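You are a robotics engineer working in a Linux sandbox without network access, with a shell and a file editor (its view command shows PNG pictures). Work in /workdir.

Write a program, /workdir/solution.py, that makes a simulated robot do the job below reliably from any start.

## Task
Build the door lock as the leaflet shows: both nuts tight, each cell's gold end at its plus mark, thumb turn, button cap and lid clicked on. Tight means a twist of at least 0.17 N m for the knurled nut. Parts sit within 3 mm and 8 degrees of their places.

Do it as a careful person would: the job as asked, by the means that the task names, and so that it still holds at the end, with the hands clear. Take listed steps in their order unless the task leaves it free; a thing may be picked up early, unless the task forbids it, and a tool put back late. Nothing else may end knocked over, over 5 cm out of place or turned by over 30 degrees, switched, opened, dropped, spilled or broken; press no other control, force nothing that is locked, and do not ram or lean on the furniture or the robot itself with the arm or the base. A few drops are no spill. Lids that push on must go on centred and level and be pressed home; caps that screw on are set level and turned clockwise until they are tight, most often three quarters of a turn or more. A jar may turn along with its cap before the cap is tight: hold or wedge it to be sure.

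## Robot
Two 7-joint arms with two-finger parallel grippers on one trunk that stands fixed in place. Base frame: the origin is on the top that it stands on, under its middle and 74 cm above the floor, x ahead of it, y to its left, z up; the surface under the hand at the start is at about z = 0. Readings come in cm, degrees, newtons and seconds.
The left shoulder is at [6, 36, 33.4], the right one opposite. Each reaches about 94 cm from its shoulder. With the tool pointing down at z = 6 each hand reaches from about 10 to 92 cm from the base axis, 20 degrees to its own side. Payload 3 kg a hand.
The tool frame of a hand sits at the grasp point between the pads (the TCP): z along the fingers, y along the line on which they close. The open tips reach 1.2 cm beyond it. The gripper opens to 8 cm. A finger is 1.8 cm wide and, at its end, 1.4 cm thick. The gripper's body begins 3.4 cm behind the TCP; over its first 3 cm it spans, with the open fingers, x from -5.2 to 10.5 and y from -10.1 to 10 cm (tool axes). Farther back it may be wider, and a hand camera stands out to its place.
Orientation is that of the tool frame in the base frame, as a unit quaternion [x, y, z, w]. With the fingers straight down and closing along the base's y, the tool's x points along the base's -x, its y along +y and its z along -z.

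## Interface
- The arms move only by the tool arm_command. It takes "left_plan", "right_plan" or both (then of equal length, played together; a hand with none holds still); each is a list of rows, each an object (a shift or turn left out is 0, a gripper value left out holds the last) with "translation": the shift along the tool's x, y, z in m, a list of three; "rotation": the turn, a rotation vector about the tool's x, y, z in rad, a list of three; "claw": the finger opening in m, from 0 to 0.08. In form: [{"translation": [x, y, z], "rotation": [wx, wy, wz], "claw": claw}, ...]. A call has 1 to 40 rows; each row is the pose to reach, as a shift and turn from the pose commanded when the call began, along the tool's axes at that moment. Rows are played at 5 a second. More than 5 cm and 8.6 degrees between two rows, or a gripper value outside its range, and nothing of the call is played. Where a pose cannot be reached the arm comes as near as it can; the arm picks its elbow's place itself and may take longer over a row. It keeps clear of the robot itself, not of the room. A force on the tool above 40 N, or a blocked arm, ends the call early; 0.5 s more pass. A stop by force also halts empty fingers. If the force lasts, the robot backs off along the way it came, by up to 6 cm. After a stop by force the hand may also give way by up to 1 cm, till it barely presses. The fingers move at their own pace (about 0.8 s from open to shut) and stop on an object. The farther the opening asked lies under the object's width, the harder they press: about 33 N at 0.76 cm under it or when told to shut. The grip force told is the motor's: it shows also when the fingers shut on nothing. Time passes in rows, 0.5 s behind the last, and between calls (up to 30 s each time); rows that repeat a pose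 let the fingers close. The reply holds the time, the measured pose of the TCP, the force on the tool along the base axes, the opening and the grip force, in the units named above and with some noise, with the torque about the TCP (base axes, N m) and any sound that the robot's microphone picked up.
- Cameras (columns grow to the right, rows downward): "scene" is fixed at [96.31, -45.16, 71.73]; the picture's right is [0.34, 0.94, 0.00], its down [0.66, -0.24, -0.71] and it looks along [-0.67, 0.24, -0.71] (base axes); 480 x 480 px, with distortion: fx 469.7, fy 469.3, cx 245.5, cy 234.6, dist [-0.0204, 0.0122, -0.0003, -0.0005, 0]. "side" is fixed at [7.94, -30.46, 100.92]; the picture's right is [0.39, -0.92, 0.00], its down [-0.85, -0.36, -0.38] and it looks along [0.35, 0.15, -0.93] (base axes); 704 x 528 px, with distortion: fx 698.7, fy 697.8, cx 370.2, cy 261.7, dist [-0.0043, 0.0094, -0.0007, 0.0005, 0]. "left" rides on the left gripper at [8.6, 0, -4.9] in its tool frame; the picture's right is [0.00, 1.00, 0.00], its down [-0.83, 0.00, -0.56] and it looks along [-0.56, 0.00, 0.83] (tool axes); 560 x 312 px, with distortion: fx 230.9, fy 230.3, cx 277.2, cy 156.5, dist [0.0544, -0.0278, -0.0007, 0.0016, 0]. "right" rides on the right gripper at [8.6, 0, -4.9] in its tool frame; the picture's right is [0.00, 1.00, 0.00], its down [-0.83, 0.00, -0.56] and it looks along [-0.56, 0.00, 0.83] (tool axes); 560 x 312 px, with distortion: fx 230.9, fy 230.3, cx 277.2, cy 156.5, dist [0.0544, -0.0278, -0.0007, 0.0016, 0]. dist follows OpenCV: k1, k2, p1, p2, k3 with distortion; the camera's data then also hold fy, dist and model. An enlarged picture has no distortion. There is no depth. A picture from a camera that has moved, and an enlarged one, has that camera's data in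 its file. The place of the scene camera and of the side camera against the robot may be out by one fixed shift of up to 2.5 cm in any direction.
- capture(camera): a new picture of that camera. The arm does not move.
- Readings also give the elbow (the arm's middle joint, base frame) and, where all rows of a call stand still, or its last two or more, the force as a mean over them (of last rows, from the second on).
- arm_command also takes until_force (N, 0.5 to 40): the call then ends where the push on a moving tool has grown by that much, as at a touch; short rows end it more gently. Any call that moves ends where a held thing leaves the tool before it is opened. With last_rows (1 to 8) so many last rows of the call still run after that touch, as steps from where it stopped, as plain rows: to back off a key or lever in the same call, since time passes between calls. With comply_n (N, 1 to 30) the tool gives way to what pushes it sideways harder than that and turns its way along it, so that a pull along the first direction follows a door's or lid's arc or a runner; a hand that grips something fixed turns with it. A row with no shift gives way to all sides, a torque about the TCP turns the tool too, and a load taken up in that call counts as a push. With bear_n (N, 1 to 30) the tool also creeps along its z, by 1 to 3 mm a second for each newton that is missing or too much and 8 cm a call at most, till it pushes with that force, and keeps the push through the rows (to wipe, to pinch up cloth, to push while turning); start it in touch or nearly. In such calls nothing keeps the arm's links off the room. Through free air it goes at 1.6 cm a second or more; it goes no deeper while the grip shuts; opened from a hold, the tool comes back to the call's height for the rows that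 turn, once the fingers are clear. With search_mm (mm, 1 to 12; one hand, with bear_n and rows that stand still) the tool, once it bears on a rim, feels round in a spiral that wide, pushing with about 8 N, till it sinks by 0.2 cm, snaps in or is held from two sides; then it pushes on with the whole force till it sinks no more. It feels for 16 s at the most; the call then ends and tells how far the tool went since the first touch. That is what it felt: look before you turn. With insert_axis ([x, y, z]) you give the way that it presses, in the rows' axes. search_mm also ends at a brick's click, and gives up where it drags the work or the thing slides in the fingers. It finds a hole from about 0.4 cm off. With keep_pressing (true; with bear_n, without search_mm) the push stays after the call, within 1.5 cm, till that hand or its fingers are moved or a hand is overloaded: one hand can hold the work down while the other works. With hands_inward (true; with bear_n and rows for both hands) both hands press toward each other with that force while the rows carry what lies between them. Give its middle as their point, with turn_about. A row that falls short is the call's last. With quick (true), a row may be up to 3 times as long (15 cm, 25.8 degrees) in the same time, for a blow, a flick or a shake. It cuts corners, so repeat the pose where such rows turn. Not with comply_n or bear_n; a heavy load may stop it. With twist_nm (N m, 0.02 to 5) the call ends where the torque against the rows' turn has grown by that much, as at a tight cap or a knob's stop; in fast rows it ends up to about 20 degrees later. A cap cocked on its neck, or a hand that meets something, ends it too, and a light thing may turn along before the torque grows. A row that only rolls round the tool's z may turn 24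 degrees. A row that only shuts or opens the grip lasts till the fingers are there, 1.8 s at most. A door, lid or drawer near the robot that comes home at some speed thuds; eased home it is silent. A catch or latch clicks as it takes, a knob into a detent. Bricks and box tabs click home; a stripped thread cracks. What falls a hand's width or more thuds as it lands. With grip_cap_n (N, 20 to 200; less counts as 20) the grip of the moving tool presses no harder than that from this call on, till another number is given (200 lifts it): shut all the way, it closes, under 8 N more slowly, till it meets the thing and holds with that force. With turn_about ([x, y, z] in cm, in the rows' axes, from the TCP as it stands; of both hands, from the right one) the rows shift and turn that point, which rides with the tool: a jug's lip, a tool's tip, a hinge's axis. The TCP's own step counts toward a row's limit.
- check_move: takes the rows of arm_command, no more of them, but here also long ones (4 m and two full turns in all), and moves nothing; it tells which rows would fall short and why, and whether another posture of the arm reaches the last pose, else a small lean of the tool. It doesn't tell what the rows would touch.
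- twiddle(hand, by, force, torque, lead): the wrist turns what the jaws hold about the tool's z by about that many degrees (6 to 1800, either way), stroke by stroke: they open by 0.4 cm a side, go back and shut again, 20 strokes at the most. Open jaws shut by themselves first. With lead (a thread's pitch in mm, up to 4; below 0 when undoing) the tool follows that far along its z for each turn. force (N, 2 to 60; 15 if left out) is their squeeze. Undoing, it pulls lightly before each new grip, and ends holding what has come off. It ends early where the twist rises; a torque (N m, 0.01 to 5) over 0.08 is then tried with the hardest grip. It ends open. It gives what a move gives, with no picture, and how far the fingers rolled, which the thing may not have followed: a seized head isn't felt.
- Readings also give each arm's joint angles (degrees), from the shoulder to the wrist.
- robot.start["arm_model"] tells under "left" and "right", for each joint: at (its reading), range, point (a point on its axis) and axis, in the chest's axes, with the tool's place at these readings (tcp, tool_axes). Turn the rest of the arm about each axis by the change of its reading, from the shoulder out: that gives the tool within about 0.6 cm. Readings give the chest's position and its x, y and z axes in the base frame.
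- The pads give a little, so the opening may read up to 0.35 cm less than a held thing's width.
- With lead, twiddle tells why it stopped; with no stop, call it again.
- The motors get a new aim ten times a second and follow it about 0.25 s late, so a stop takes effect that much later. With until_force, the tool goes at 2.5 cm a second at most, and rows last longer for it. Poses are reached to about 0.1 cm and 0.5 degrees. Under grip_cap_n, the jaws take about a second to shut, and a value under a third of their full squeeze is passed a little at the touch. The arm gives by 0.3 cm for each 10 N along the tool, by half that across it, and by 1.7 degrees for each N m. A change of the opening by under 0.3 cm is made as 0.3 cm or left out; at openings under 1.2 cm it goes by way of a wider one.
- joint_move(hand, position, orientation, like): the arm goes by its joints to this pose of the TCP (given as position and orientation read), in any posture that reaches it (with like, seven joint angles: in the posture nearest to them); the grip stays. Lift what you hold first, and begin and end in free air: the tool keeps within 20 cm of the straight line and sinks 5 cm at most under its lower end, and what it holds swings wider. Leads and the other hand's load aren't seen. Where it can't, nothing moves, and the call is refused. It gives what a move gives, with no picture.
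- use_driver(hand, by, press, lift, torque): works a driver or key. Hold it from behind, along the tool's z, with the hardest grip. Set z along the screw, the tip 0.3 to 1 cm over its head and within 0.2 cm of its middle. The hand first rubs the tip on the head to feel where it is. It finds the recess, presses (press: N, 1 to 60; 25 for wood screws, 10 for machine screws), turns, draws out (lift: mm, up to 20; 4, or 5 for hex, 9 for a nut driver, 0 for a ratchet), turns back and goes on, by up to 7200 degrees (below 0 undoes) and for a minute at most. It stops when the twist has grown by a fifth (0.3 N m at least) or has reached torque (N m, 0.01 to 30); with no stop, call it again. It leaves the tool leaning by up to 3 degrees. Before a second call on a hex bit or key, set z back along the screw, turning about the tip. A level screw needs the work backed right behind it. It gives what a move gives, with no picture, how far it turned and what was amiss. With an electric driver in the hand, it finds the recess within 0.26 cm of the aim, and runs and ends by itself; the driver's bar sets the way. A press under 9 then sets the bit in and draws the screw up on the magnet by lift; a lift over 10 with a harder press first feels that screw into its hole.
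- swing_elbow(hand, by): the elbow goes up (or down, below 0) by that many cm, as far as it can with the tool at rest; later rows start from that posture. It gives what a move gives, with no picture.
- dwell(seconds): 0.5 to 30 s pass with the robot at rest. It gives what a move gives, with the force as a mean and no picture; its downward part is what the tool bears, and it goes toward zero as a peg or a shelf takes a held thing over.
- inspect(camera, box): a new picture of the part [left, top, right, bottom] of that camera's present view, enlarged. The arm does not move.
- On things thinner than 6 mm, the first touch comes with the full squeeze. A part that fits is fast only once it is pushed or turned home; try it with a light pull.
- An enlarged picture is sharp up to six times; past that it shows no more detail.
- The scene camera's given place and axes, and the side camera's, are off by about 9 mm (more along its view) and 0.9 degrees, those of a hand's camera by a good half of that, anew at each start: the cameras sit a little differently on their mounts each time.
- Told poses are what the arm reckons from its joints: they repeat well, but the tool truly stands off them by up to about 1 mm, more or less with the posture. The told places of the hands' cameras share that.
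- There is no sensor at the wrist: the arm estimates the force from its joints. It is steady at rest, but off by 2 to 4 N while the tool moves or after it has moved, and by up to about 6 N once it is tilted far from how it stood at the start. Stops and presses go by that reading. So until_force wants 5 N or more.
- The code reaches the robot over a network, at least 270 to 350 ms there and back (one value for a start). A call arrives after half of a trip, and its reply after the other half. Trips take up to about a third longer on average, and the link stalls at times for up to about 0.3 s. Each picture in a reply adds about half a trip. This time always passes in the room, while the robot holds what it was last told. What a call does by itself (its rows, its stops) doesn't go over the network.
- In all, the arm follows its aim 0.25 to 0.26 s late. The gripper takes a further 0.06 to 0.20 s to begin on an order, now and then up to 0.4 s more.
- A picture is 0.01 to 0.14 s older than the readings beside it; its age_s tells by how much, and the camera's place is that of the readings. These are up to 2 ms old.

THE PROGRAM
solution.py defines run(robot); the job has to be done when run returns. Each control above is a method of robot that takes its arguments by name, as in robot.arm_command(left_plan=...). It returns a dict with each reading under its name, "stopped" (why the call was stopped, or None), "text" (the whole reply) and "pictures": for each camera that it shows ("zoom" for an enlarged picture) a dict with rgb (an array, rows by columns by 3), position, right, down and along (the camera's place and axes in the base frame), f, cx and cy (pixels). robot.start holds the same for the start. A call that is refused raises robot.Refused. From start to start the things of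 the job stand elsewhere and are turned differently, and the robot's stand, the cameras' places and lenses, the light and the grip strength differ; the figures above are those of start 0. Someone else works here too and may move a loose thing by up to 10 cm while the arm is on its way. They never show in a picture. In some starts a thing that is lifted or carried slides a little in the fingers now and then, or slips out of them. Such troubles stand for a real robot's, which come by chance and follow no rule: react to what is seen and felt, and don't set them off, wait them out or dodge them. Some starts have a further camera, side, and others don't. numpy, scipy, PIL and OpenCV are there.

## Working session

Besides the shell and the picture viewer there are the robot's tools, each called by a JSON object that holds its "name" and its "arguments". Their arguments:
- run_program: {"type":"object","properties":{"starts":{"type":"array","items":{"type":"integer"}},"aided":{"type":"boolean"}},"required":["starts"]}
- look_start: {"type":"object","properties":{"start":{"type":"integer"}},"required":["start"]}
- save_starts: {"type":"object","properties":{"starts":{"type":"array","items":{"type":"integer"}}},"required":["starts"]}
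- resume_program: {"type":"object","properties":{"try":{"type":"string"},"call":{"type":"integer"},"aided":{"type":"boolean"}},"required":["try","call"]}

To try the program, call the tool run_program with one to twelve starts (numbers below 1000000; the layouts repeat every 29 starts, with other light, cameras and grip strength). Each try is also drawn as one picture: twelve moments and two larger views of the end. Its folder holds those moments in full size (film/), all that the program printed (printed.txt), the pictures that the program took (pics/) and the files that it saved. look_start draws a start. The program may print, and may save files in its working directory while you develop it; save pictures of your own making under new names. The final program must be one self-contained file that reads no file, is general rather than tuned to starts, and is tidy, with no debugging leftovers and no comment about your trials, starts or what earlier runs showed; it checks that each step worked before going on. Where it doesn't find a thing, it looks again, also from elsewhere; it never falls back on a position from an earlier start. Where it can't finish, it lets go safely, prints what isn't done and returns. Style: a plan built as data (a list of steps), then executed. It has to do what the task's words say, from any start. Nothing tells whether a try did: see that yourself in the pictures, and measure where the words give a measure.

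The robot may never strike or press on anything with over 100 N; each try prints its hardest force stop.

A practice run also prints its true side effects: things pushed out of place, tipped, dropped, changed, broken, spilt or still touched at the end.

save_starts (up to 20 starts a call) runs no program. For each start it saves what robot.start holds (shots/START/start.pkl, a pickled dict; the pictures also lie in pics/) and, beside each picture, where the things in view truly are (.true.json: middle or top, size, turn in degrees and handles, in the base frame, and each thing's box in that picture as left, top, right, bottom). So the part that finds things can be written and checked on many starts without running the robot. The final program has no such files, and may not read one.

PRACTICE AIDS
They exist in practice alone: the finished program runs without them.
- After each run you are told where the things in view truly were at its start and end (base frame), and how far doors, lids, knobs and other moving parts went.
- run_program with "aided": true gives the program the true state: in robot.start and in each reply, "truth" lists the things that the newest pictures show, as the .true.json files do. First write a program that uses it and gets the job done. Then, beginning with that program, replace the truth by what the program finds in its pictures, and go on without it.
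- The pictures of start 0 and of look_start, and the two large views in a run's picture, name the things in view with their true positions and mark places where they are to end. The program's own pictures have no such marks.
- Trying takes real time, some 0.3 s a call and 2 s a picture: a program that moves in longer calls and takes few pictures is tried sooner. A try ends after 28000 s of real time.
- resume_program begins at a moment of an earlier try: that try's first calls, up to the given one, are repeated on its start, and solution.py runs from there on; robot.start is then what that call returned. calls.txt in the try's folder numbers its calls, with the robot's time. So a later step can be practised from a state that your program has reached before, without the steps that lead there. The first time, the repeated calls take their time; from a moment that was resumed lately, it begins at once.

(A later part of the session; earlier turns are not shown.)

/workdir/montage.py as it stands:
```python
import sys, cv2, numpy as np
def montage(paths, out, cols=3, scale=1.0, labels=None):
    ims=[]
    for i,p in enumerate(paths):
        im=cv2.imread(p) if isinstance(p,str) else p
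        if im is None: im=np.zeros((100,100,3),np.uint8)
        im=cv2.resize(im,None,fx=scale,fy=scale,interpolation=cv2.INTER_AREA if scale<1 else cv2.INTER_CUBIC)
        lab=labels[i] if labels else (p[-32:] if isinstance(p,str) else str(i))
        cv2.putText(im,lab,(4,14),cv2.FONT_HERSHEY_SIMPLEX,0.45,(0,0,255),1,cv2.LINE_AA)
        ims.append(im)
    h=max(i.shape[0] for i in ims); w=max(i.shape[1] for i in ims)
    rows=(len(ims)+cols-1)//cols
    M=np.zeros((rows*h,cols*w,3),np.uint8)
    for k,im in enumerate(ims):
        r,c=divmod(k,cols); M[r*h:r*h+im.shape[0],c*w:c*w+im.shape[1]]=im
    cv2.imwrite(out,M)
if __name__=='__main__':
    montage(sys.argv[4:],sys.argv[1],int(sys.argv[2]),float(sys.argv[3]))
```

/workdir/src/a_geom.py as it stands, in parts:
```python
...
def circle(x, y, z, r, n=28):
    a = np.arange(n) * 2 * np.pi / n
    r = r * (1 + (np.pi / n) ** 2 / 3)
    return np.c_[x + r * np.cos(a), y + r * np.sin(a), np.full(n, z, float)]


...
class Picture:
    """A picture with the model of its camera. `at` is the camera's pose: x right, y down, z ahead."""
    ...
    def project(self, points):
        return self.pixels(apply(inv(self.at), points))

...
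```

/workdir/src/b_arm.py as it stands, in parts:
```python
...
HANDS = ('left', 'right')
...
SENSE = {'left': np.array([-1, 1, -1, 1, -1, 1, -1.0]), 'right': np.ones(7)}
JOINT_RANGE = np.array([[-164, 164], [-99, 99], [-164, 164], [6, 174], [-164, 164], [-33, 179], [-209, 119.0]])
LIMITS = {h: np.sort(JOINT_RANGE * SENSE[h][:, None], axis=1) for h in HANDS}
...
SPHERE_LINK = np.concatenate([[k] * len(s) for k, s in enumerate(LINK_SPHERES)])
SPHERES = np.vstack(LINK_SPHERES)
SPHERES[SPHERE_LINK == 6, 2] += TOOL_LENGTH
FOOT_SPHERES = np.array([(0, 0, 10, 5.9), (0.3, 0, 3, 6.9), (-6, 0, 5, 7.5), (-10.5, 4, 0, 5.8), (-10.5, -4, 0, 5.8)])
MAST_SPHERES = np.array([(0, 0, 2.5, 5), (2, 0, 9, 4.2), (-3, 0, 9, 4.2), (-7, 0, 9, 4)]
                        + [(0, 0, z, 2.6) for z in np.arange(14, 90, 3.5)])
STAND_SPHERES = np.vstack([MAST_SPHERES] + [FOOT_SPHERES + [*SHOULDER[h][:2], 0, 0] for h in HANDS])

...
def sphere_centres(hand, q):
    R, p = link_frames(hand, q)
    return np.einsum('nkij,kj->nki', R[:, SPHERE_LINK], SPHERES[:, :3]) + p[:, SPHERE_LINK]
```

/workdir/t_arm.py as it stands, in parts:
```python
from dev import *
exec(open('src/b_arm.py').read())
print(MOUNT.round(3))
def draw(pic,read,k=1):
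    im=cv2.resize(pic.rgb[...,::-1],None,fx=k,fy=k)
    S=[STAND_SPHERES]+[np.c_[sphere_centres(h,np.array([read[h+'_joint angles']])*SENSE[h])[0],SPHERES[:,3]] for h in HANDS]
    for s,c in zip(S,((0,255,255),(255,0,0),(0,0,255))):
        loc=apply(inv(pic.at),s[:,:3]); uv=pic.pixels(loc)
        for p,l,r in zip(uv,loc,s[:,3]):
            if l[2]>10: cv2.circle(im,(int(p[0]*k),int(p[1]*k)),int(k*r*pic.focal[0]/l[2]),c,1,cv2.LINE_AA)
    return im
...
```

```bash
cd /workdir; python - <<'E'
from dev import *
import pickle
L=pickle.load(open('runs/005_start1/log.pkl','rb'))
for i,l in enumerate(L): print(i,l['cam'],l['box'],l['tag'],np.round(l['pic']['position'],1),np.round(l['pic']['along'],2))
ims=[l['pic']['rgb'][...,::-1] for l in L[:4]]
montage(ims,'view/a.png',2,1.5)
for s in range(0,40):
    d=pickle.load(open(f'shots/{s}/start.pkl','rb'))
    print(s,{c:np.round(p['position']).tolist() for c,p in d['pictures'].items() if c in('scene','side')},d['chest position'])
E
```

```text
0 right None  [ 43.2 -30.1  49.8] [-0.27  0.   -0.96]
1 right None  [ 51.3 -30.   47.5] [-0.91 -0.   -0.41]
2 right None  [ 50.  -33.6  47.6] [-0.75  0.52 -0.41]
3 scene None  [   6.6 -106.    68.3] [ 0.33  0.72 -0.6 ]
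4 side None  [ 35.3 -28.7 115.2] [-0.09 -0.01 -1.  ]
0 {'scene': [96.0, -45.0, 72.0], 'side': [8.0, -30.0, 101.0]} [-0.0, 0.0, 33.39]
1 {'scene': [7.0, -106.0, 68.0], 'side': [35.0, -29.0, 115.0]} [-0.02, -0.0, 33.39]
2 {'scene': [40.0, -134.0, 82.0], 'side': [7.0, -10.0, 105.0]} [-0.0, -0.0, 33.41]
3 {'scene': [-14.0, 19.0, 86.0], 'side': [-7.0, -25.0, 138.0]} [0.01, 0.0, 33.39]
4 {'scene': [60.0, -126.0, 84.0], 'side': [8.0, -22.0, 104.0]} [0.01, 0.0, 33.4]
5 {'scene': [63.0, -91.0, 65.0], 'side': [1.0, -16.0, 101.0]} [-0.01, 0.0, 33.38]
6 {'scene': [-8.0, 16.0, 83.0], 'side': [22.0, -30.0, 102.0]} [0.0, -0.02, 33.41]
7 {'scene': [81.0, -48.0, 96.0], 'side': [11.0, -34.0, 112.0]} [0.0, -0.0, 33.41]
8 {'scene': [-11.0, -9.0, 80.0], 'side': [35.0, 34.0, 104.0]} [0.0, 0.01, 33.4]
9 {'scene': [-16.0, 24.0, 81.0], 'side': [-9.0, -17.0, 139.0]} [0.01, 0.0, 33.4]
10 {'scene': [-23.0, 30.0, 75.0], 'side': [6.0, -22.0, 111.0]} [-0.0, 0.0, 33.4]
11 {'scene': [12.0, -75.0, 101.0], 'side': [2.0, -12.0, 118.0]} [0.01, -0.0, 33.4]
12 {'scene': [122.0, -72.0, 92.0], 'side': [6.0, -24.0, 106.0]} [-0.01, -0.01, 33.4]
13 {'scene': [50.0, -117.0, 89.0], 'side': [44.0, -12.0, 107.0]} [0.01, 0.0, 33.41]
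14 {'scene': [-20.0, 22.0, 58.0], 'side': [12.0, -21.0, 97.0]} [-0.02, -0.0, 33.38]
15 {'scene': [-42.0, 0.0, 83.0], 'side': [33.0, -2.0, 117.0]} [-0.01, -0.01, 33.42]
16 {'scene': [51.0, 85.0, 81.0], 'side': [76.0, 29.0, 136.0]} [-0.01, -0.0, 33.39]
17 {'scene': [98.0, -51.0, 68.0], 'side': [17.0, -30.0, 102.0]} [0.0, -0.01, 33.41]
18 {'scene': [65.0, 104.0, 69.0], 'side': [6.0, 18.0, 107.0]} [0.01, 0.0, 33.39]
19 {'scene': [72.0, -85.0, 77.0], 'side': [35.0, -34.0, 112.0]} [-0.01, -0.01, 33.39]
20 {'scene': [99.0, -59.0, 70.0], 'side': [-9.0, -5.0, 109.0]} [0.01, 0.0, 33.41]
21 {'scene': [-34.0, 10.0, 84.0], 'side': [58.0, -48.0, 110.0]} [-0.0, 0.0, 33.39]
22 {'scene': [46.0, 54.0, 62.0], 'side': [-1.0, -5.0, 108.0]} [-0.01, 0.0, 33.4]
23 {'scene': [-44.0, 9.0, 62.0], 'side': [2.0, -19.0, 104.0]} [0.01, -0.01, 33.4]
24 {'scene': [26.0, -104.0, 76.0], 'side': [1.0, -16.0, 112.0]} [0.01, 0.02, 33.4]
25 {'scene': [-11.0, 25.0, 82.0], 'side': [-4.0, -32.0, 139.0]} [0.01, -0.01, 33.4]
26 {'scene': [-32.0, -17.0, 90.0], 'side': [18.0, -41.0, 111.0]} [-0.01, -0.0, 33.41]
27 {'scene': [108.0, -64.0, 112.0], 'side': [3.0, -21.0, 110.0]} [-0.01, -0.04, 33.39]
28 {'scene': [45.0, 45.0, 67.0], 'side': [10.0, -34.0, 111.0]} [0.0, 0.0, 33.39]
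29 {'scene': [78.0, -77.0, 69.0], 'side': [23.0, -29.0, 104.0]} [-0.0, -0.01, 33.39]
30 {'scene': [-6.0, 23.0, 95.0], 'side': [48.0, -26.0, 114.0]} [-0.0, -0.01, 33.4]
31 {'scene': [-17.0, 26.0, 77.0], 'side': [12.0, -43.0, 106.0]} [0.01, -0.01, 33.4]
32 {'scene': [-39.0, -9.0, 119.0], 'side': [24.0, 15.0, 102.0]} [0.01, 0.01, 33.4]
33 {'scene': [78.0, -88.0, 61.0], 'side': [5.0, -20.0, 104.0]} [0.01, 0.0, 33.42]
34 {'scene': [35.0, -130.0, 80.0], 'side': [17.0, -2.0, 103.0]} [0.0, 0.01, 33.39]
35 {'scene': [-31.0, -1.0, 69.0], 'side': [23.0, -5.0, 100.0]} [-0.01, -0.0, 33.4]
36 {'scene': [-31.0, -1.0, 89.0], 'side': [20.0, -31.0, 114.0]} [-0.01, -0.0, 33.42]
37 {'scene': [-18.0, 9.0, 82.0], 'side': [30.0, 40.0, 103.0]} [0.01, -0.0, 33.4]
38 {'scene': [-10.0, 23.0, 83.0], 'side': [-8.0, -11.0, 137.0]} [0.02, -0.02, 33.41]
39 {'scene': [47.0, 45.0, 75.0], 'side': [2.0, 1.0, 105.0]} [0.01, -0.0, 33.41]
```

View /workdir/view/a.png

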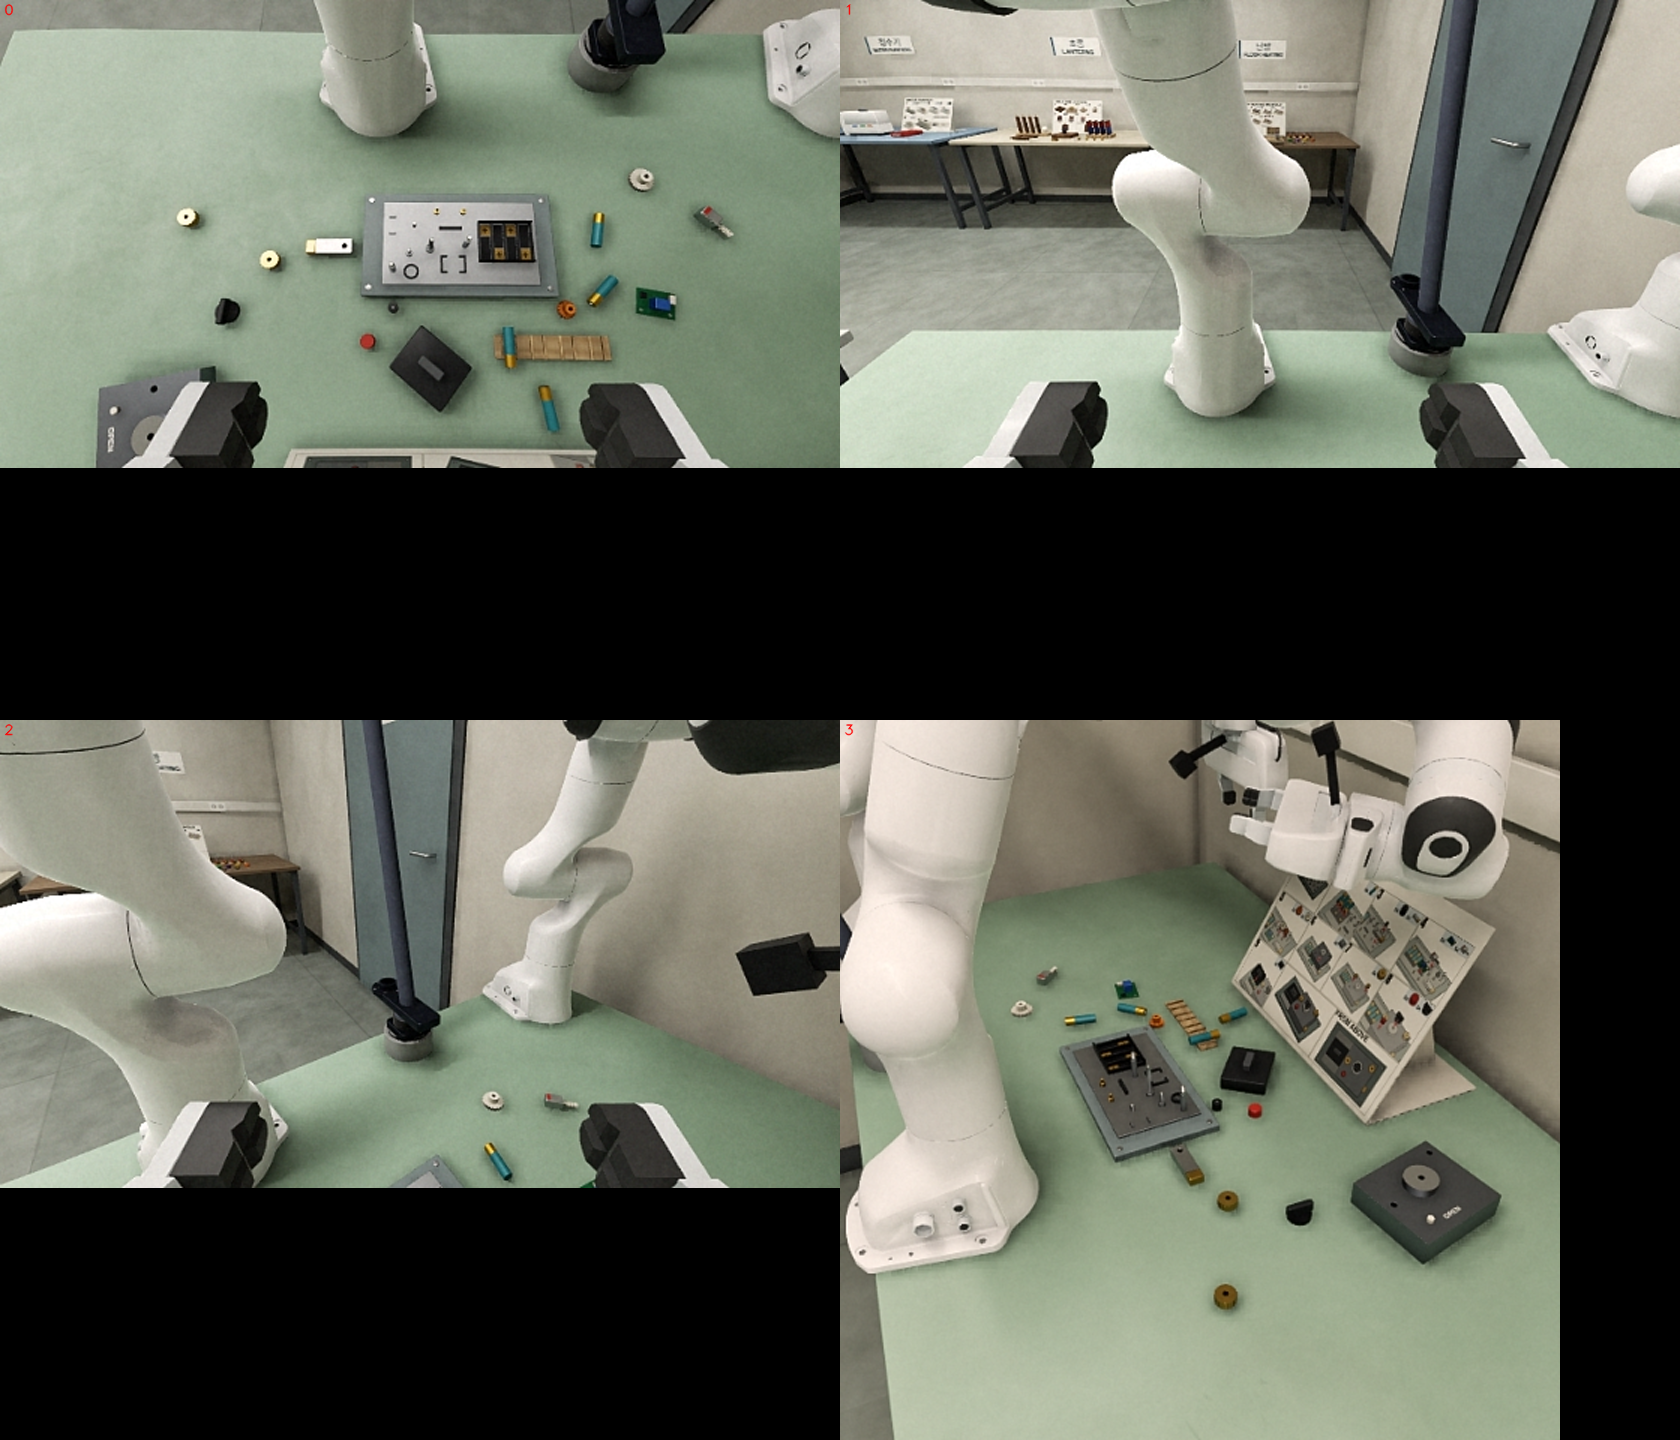

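```bash
cd /workdir; python - <<'E'
from dev import *
import pickle
ims=[]
for s in (2,12,16,18,27,13):
    d=pickle.load(open(f'shots/{s}/start.pkl','rb')); p=Picture(d['pictures']['scene']); im=p.rgb[...,::-1].copy()
    for lean,c in((0,(0,255,255)),(15,(0,0,255)),(30,(255,0,0))):
        P=np.array([[-np.tan(np.radians(lean))*(z-12),0,z] for z in np.arange(12,90,8)])
        for u in p.project(P): cv2.circle(im,(int(u[0]),int(u[1])),2,c,-1)
    ims.append(im)
montage(ims,'view/a.png',3,1.1)
E
```

```text
(no output)
```

View /workdir/view/a.png

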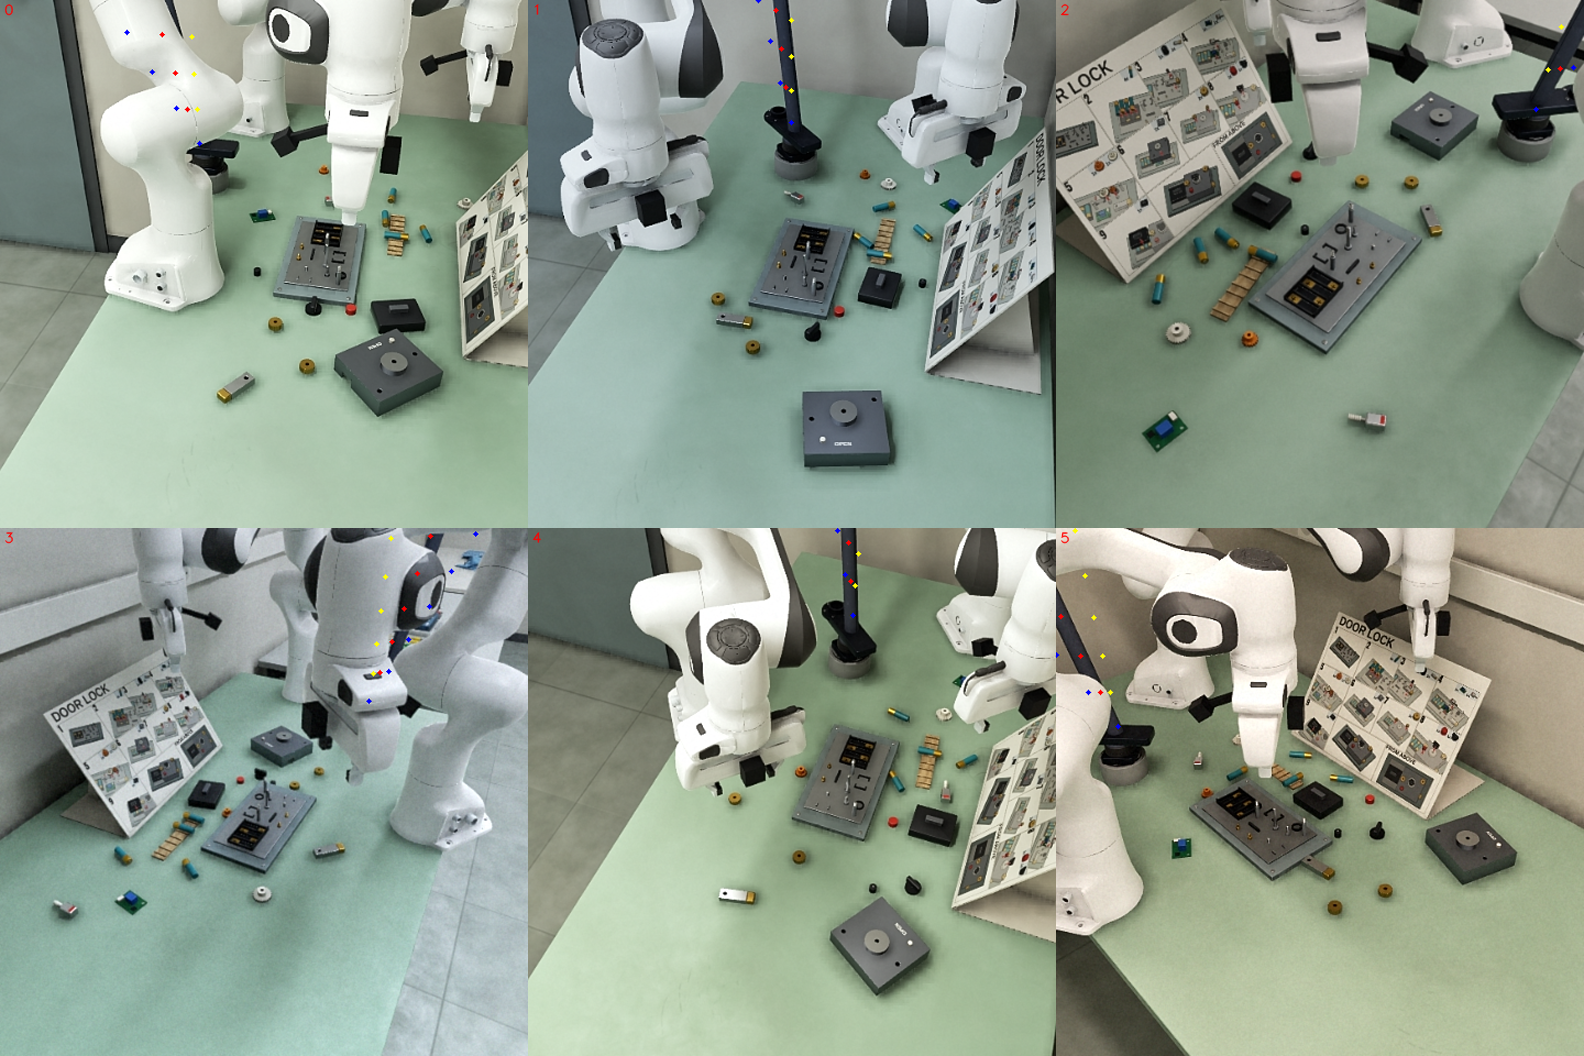

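```bash
cd /workdir; python - <<'E'
import re
s=open('src/b_arm.py').read()
old=s[s.index("FOOT_SPHERES = "):s.index("STAND_SPHERES = ")]
new='''FOOT_SPHERES = np.array([(0, 0, 10, 5.9), (0.3, 0, 3, 7.2), (-6, 0, 5, 7.5), (-3, 5, -1, 5), (-3, -5, -1, 5),
                         (-10.5, 4.5, 0, 5.8), (-10.5, -4.5, 0, 5.8)])
MAST_SPHERES = np.array([(0, 0, 2.5, 5.6), (3, 0, 9.5, 4.4), (-2, 0, 9.5, 4.4), (-7, 0, 9.5, 4.4)]
                        + [(0.23 * (12 - z), 0, z, 2.8) for z in np.arange(14, 70, 3.5)] + [(-14, 0, 85, 16)])
'''
s=s.replace(old,new)
s=s.replace("""    return np.einsum('nkij,kj->nki', R[:, SPHERE_LINK], SPHERES[:, :3]) + p[:, SPHERE_LINK]""",
"""    return np.einsum('nkij,kj->nki', R[:, SPHERE_LINK], SPHERES[:, :3] * MIRROR[hand]) + p[:, SPHERE_LINK]""")
s=s.replace("JOINT_RANGE =","MIRROR = {'left': np.array([1, -1, 1.0]), 'right': np.ones(3)}\nJOINT_RANGE =")
open('src/b_arm.py','w').write(s)
E
cat > t_arm2.py <<'E'
from t_arm import *
ims=[]
for s,c in((3,'side'),(16,'side'),(2,'scene'),(12,'scene'),(13,'scene'),(27,'scene')):
    d=pickle.load(open(f'shots/{s}/start.pkl','rb')); ims.append(draw(Picture(d['pictures'][c]),d,1.0 if c=='side' else 1.3))
montage(ims,'view/a.png',3)
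d=pickle.load(open(f'shots/0/start.pkl','rb'))
print({h:[j['range'] for j in d['arm_model'][h]['joints']] if 'joints' in d['arm_model'][h] else d['arm_model'][h] for h in HANDS})
E
python t_arm2.py
```

```text
[[ 0.    -0.827 -0.562  8.6  ]
 [ 1.     0.     0.     0.   ]
 [ 0.    -0.562  0.827 -4.9  ]
 [ 0.     0.     0.     1.   ]]
{'left': {'at': [35.89, 10.26, 2.15, 101.17, -0.4, 68.6, 38.19], 'range': [[-164.0, 164.0], [-99.0, 99.0], [-164.0, 164.0], [6.0, 174.0], [-164.0, 164.0], [-33.0, 179.0], [-209.0, 119.0]], 'point': [[6.0, 36.0, 0.0], [6.0, 36.0, 0.0], [10.56, 32.7, 31.1], [16.95, 27.69, 29.63], [47.46, 3.79, 23.29], [47.46, 3.79, 23.29], [54.38, -1.64, 12.59]], 'axis': [[0.0, 0.0, -1.0], [0.5862, 0.8102, 0.0], [-0.1443, 0.1044, -0.984], [0.6158, 0.7879, -0.0067], [-0.732, 0.5752, 0.3652], [0.6178, 0.7863, -0.0001], [0.0003, -0.0001, 1.0]], 'slides': [False, False, False, False, False, False, False], 'tcp': [54.38, -1.64, 2.59], 'tool_axes': [[-1.0, -0.0005, 0.0003], [-0.0005, 1.0, 0.0001], [-0.0003, 0.0001, -1.0]]}, 'right': {'at': [-28.2, -29.88, 0.79, 149.64, 0.46, 60.19, -27.85], 'range': [[-164.0, 164.0], [-99.0, 99.0], [-164.0, 164.0], [6.0, 174.0], [-164.0, 164.0], [-33.0, 179.0], [-209.0, 119.0]], 'point': [[6.0, -36.0, 0.0], [6.0, -36.0, 0.0], [-7.87, -28.56, 27.4], [-1.52, -31.84, 31.51], [31.64, -49.2, 19.61], [31.64, -49.2, 19.61], [39.44, -53.3, 8.92]], 'axis': [[0.0, 0.0, 1.0], [0.4726, 0.8813, 0.0], [-0.439, 0.2354, 0.8671], [0.462, 0.8869, -0.0069], [0.7683, -0.4041, -0.4965], [0.4655, 0.885, 0.0001], [0.0007, -0.0002, -1.0]], 'slides': [False, False, False, False, False, False, False], 'tcp': [39.44, -53.31, -1.08], 'tool_axes': [[-1.0, -0.0019, -0.0007], [-0.0019, 1.0, -0.0002], [0.0007, -0.0002, -1.0]]}}
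```

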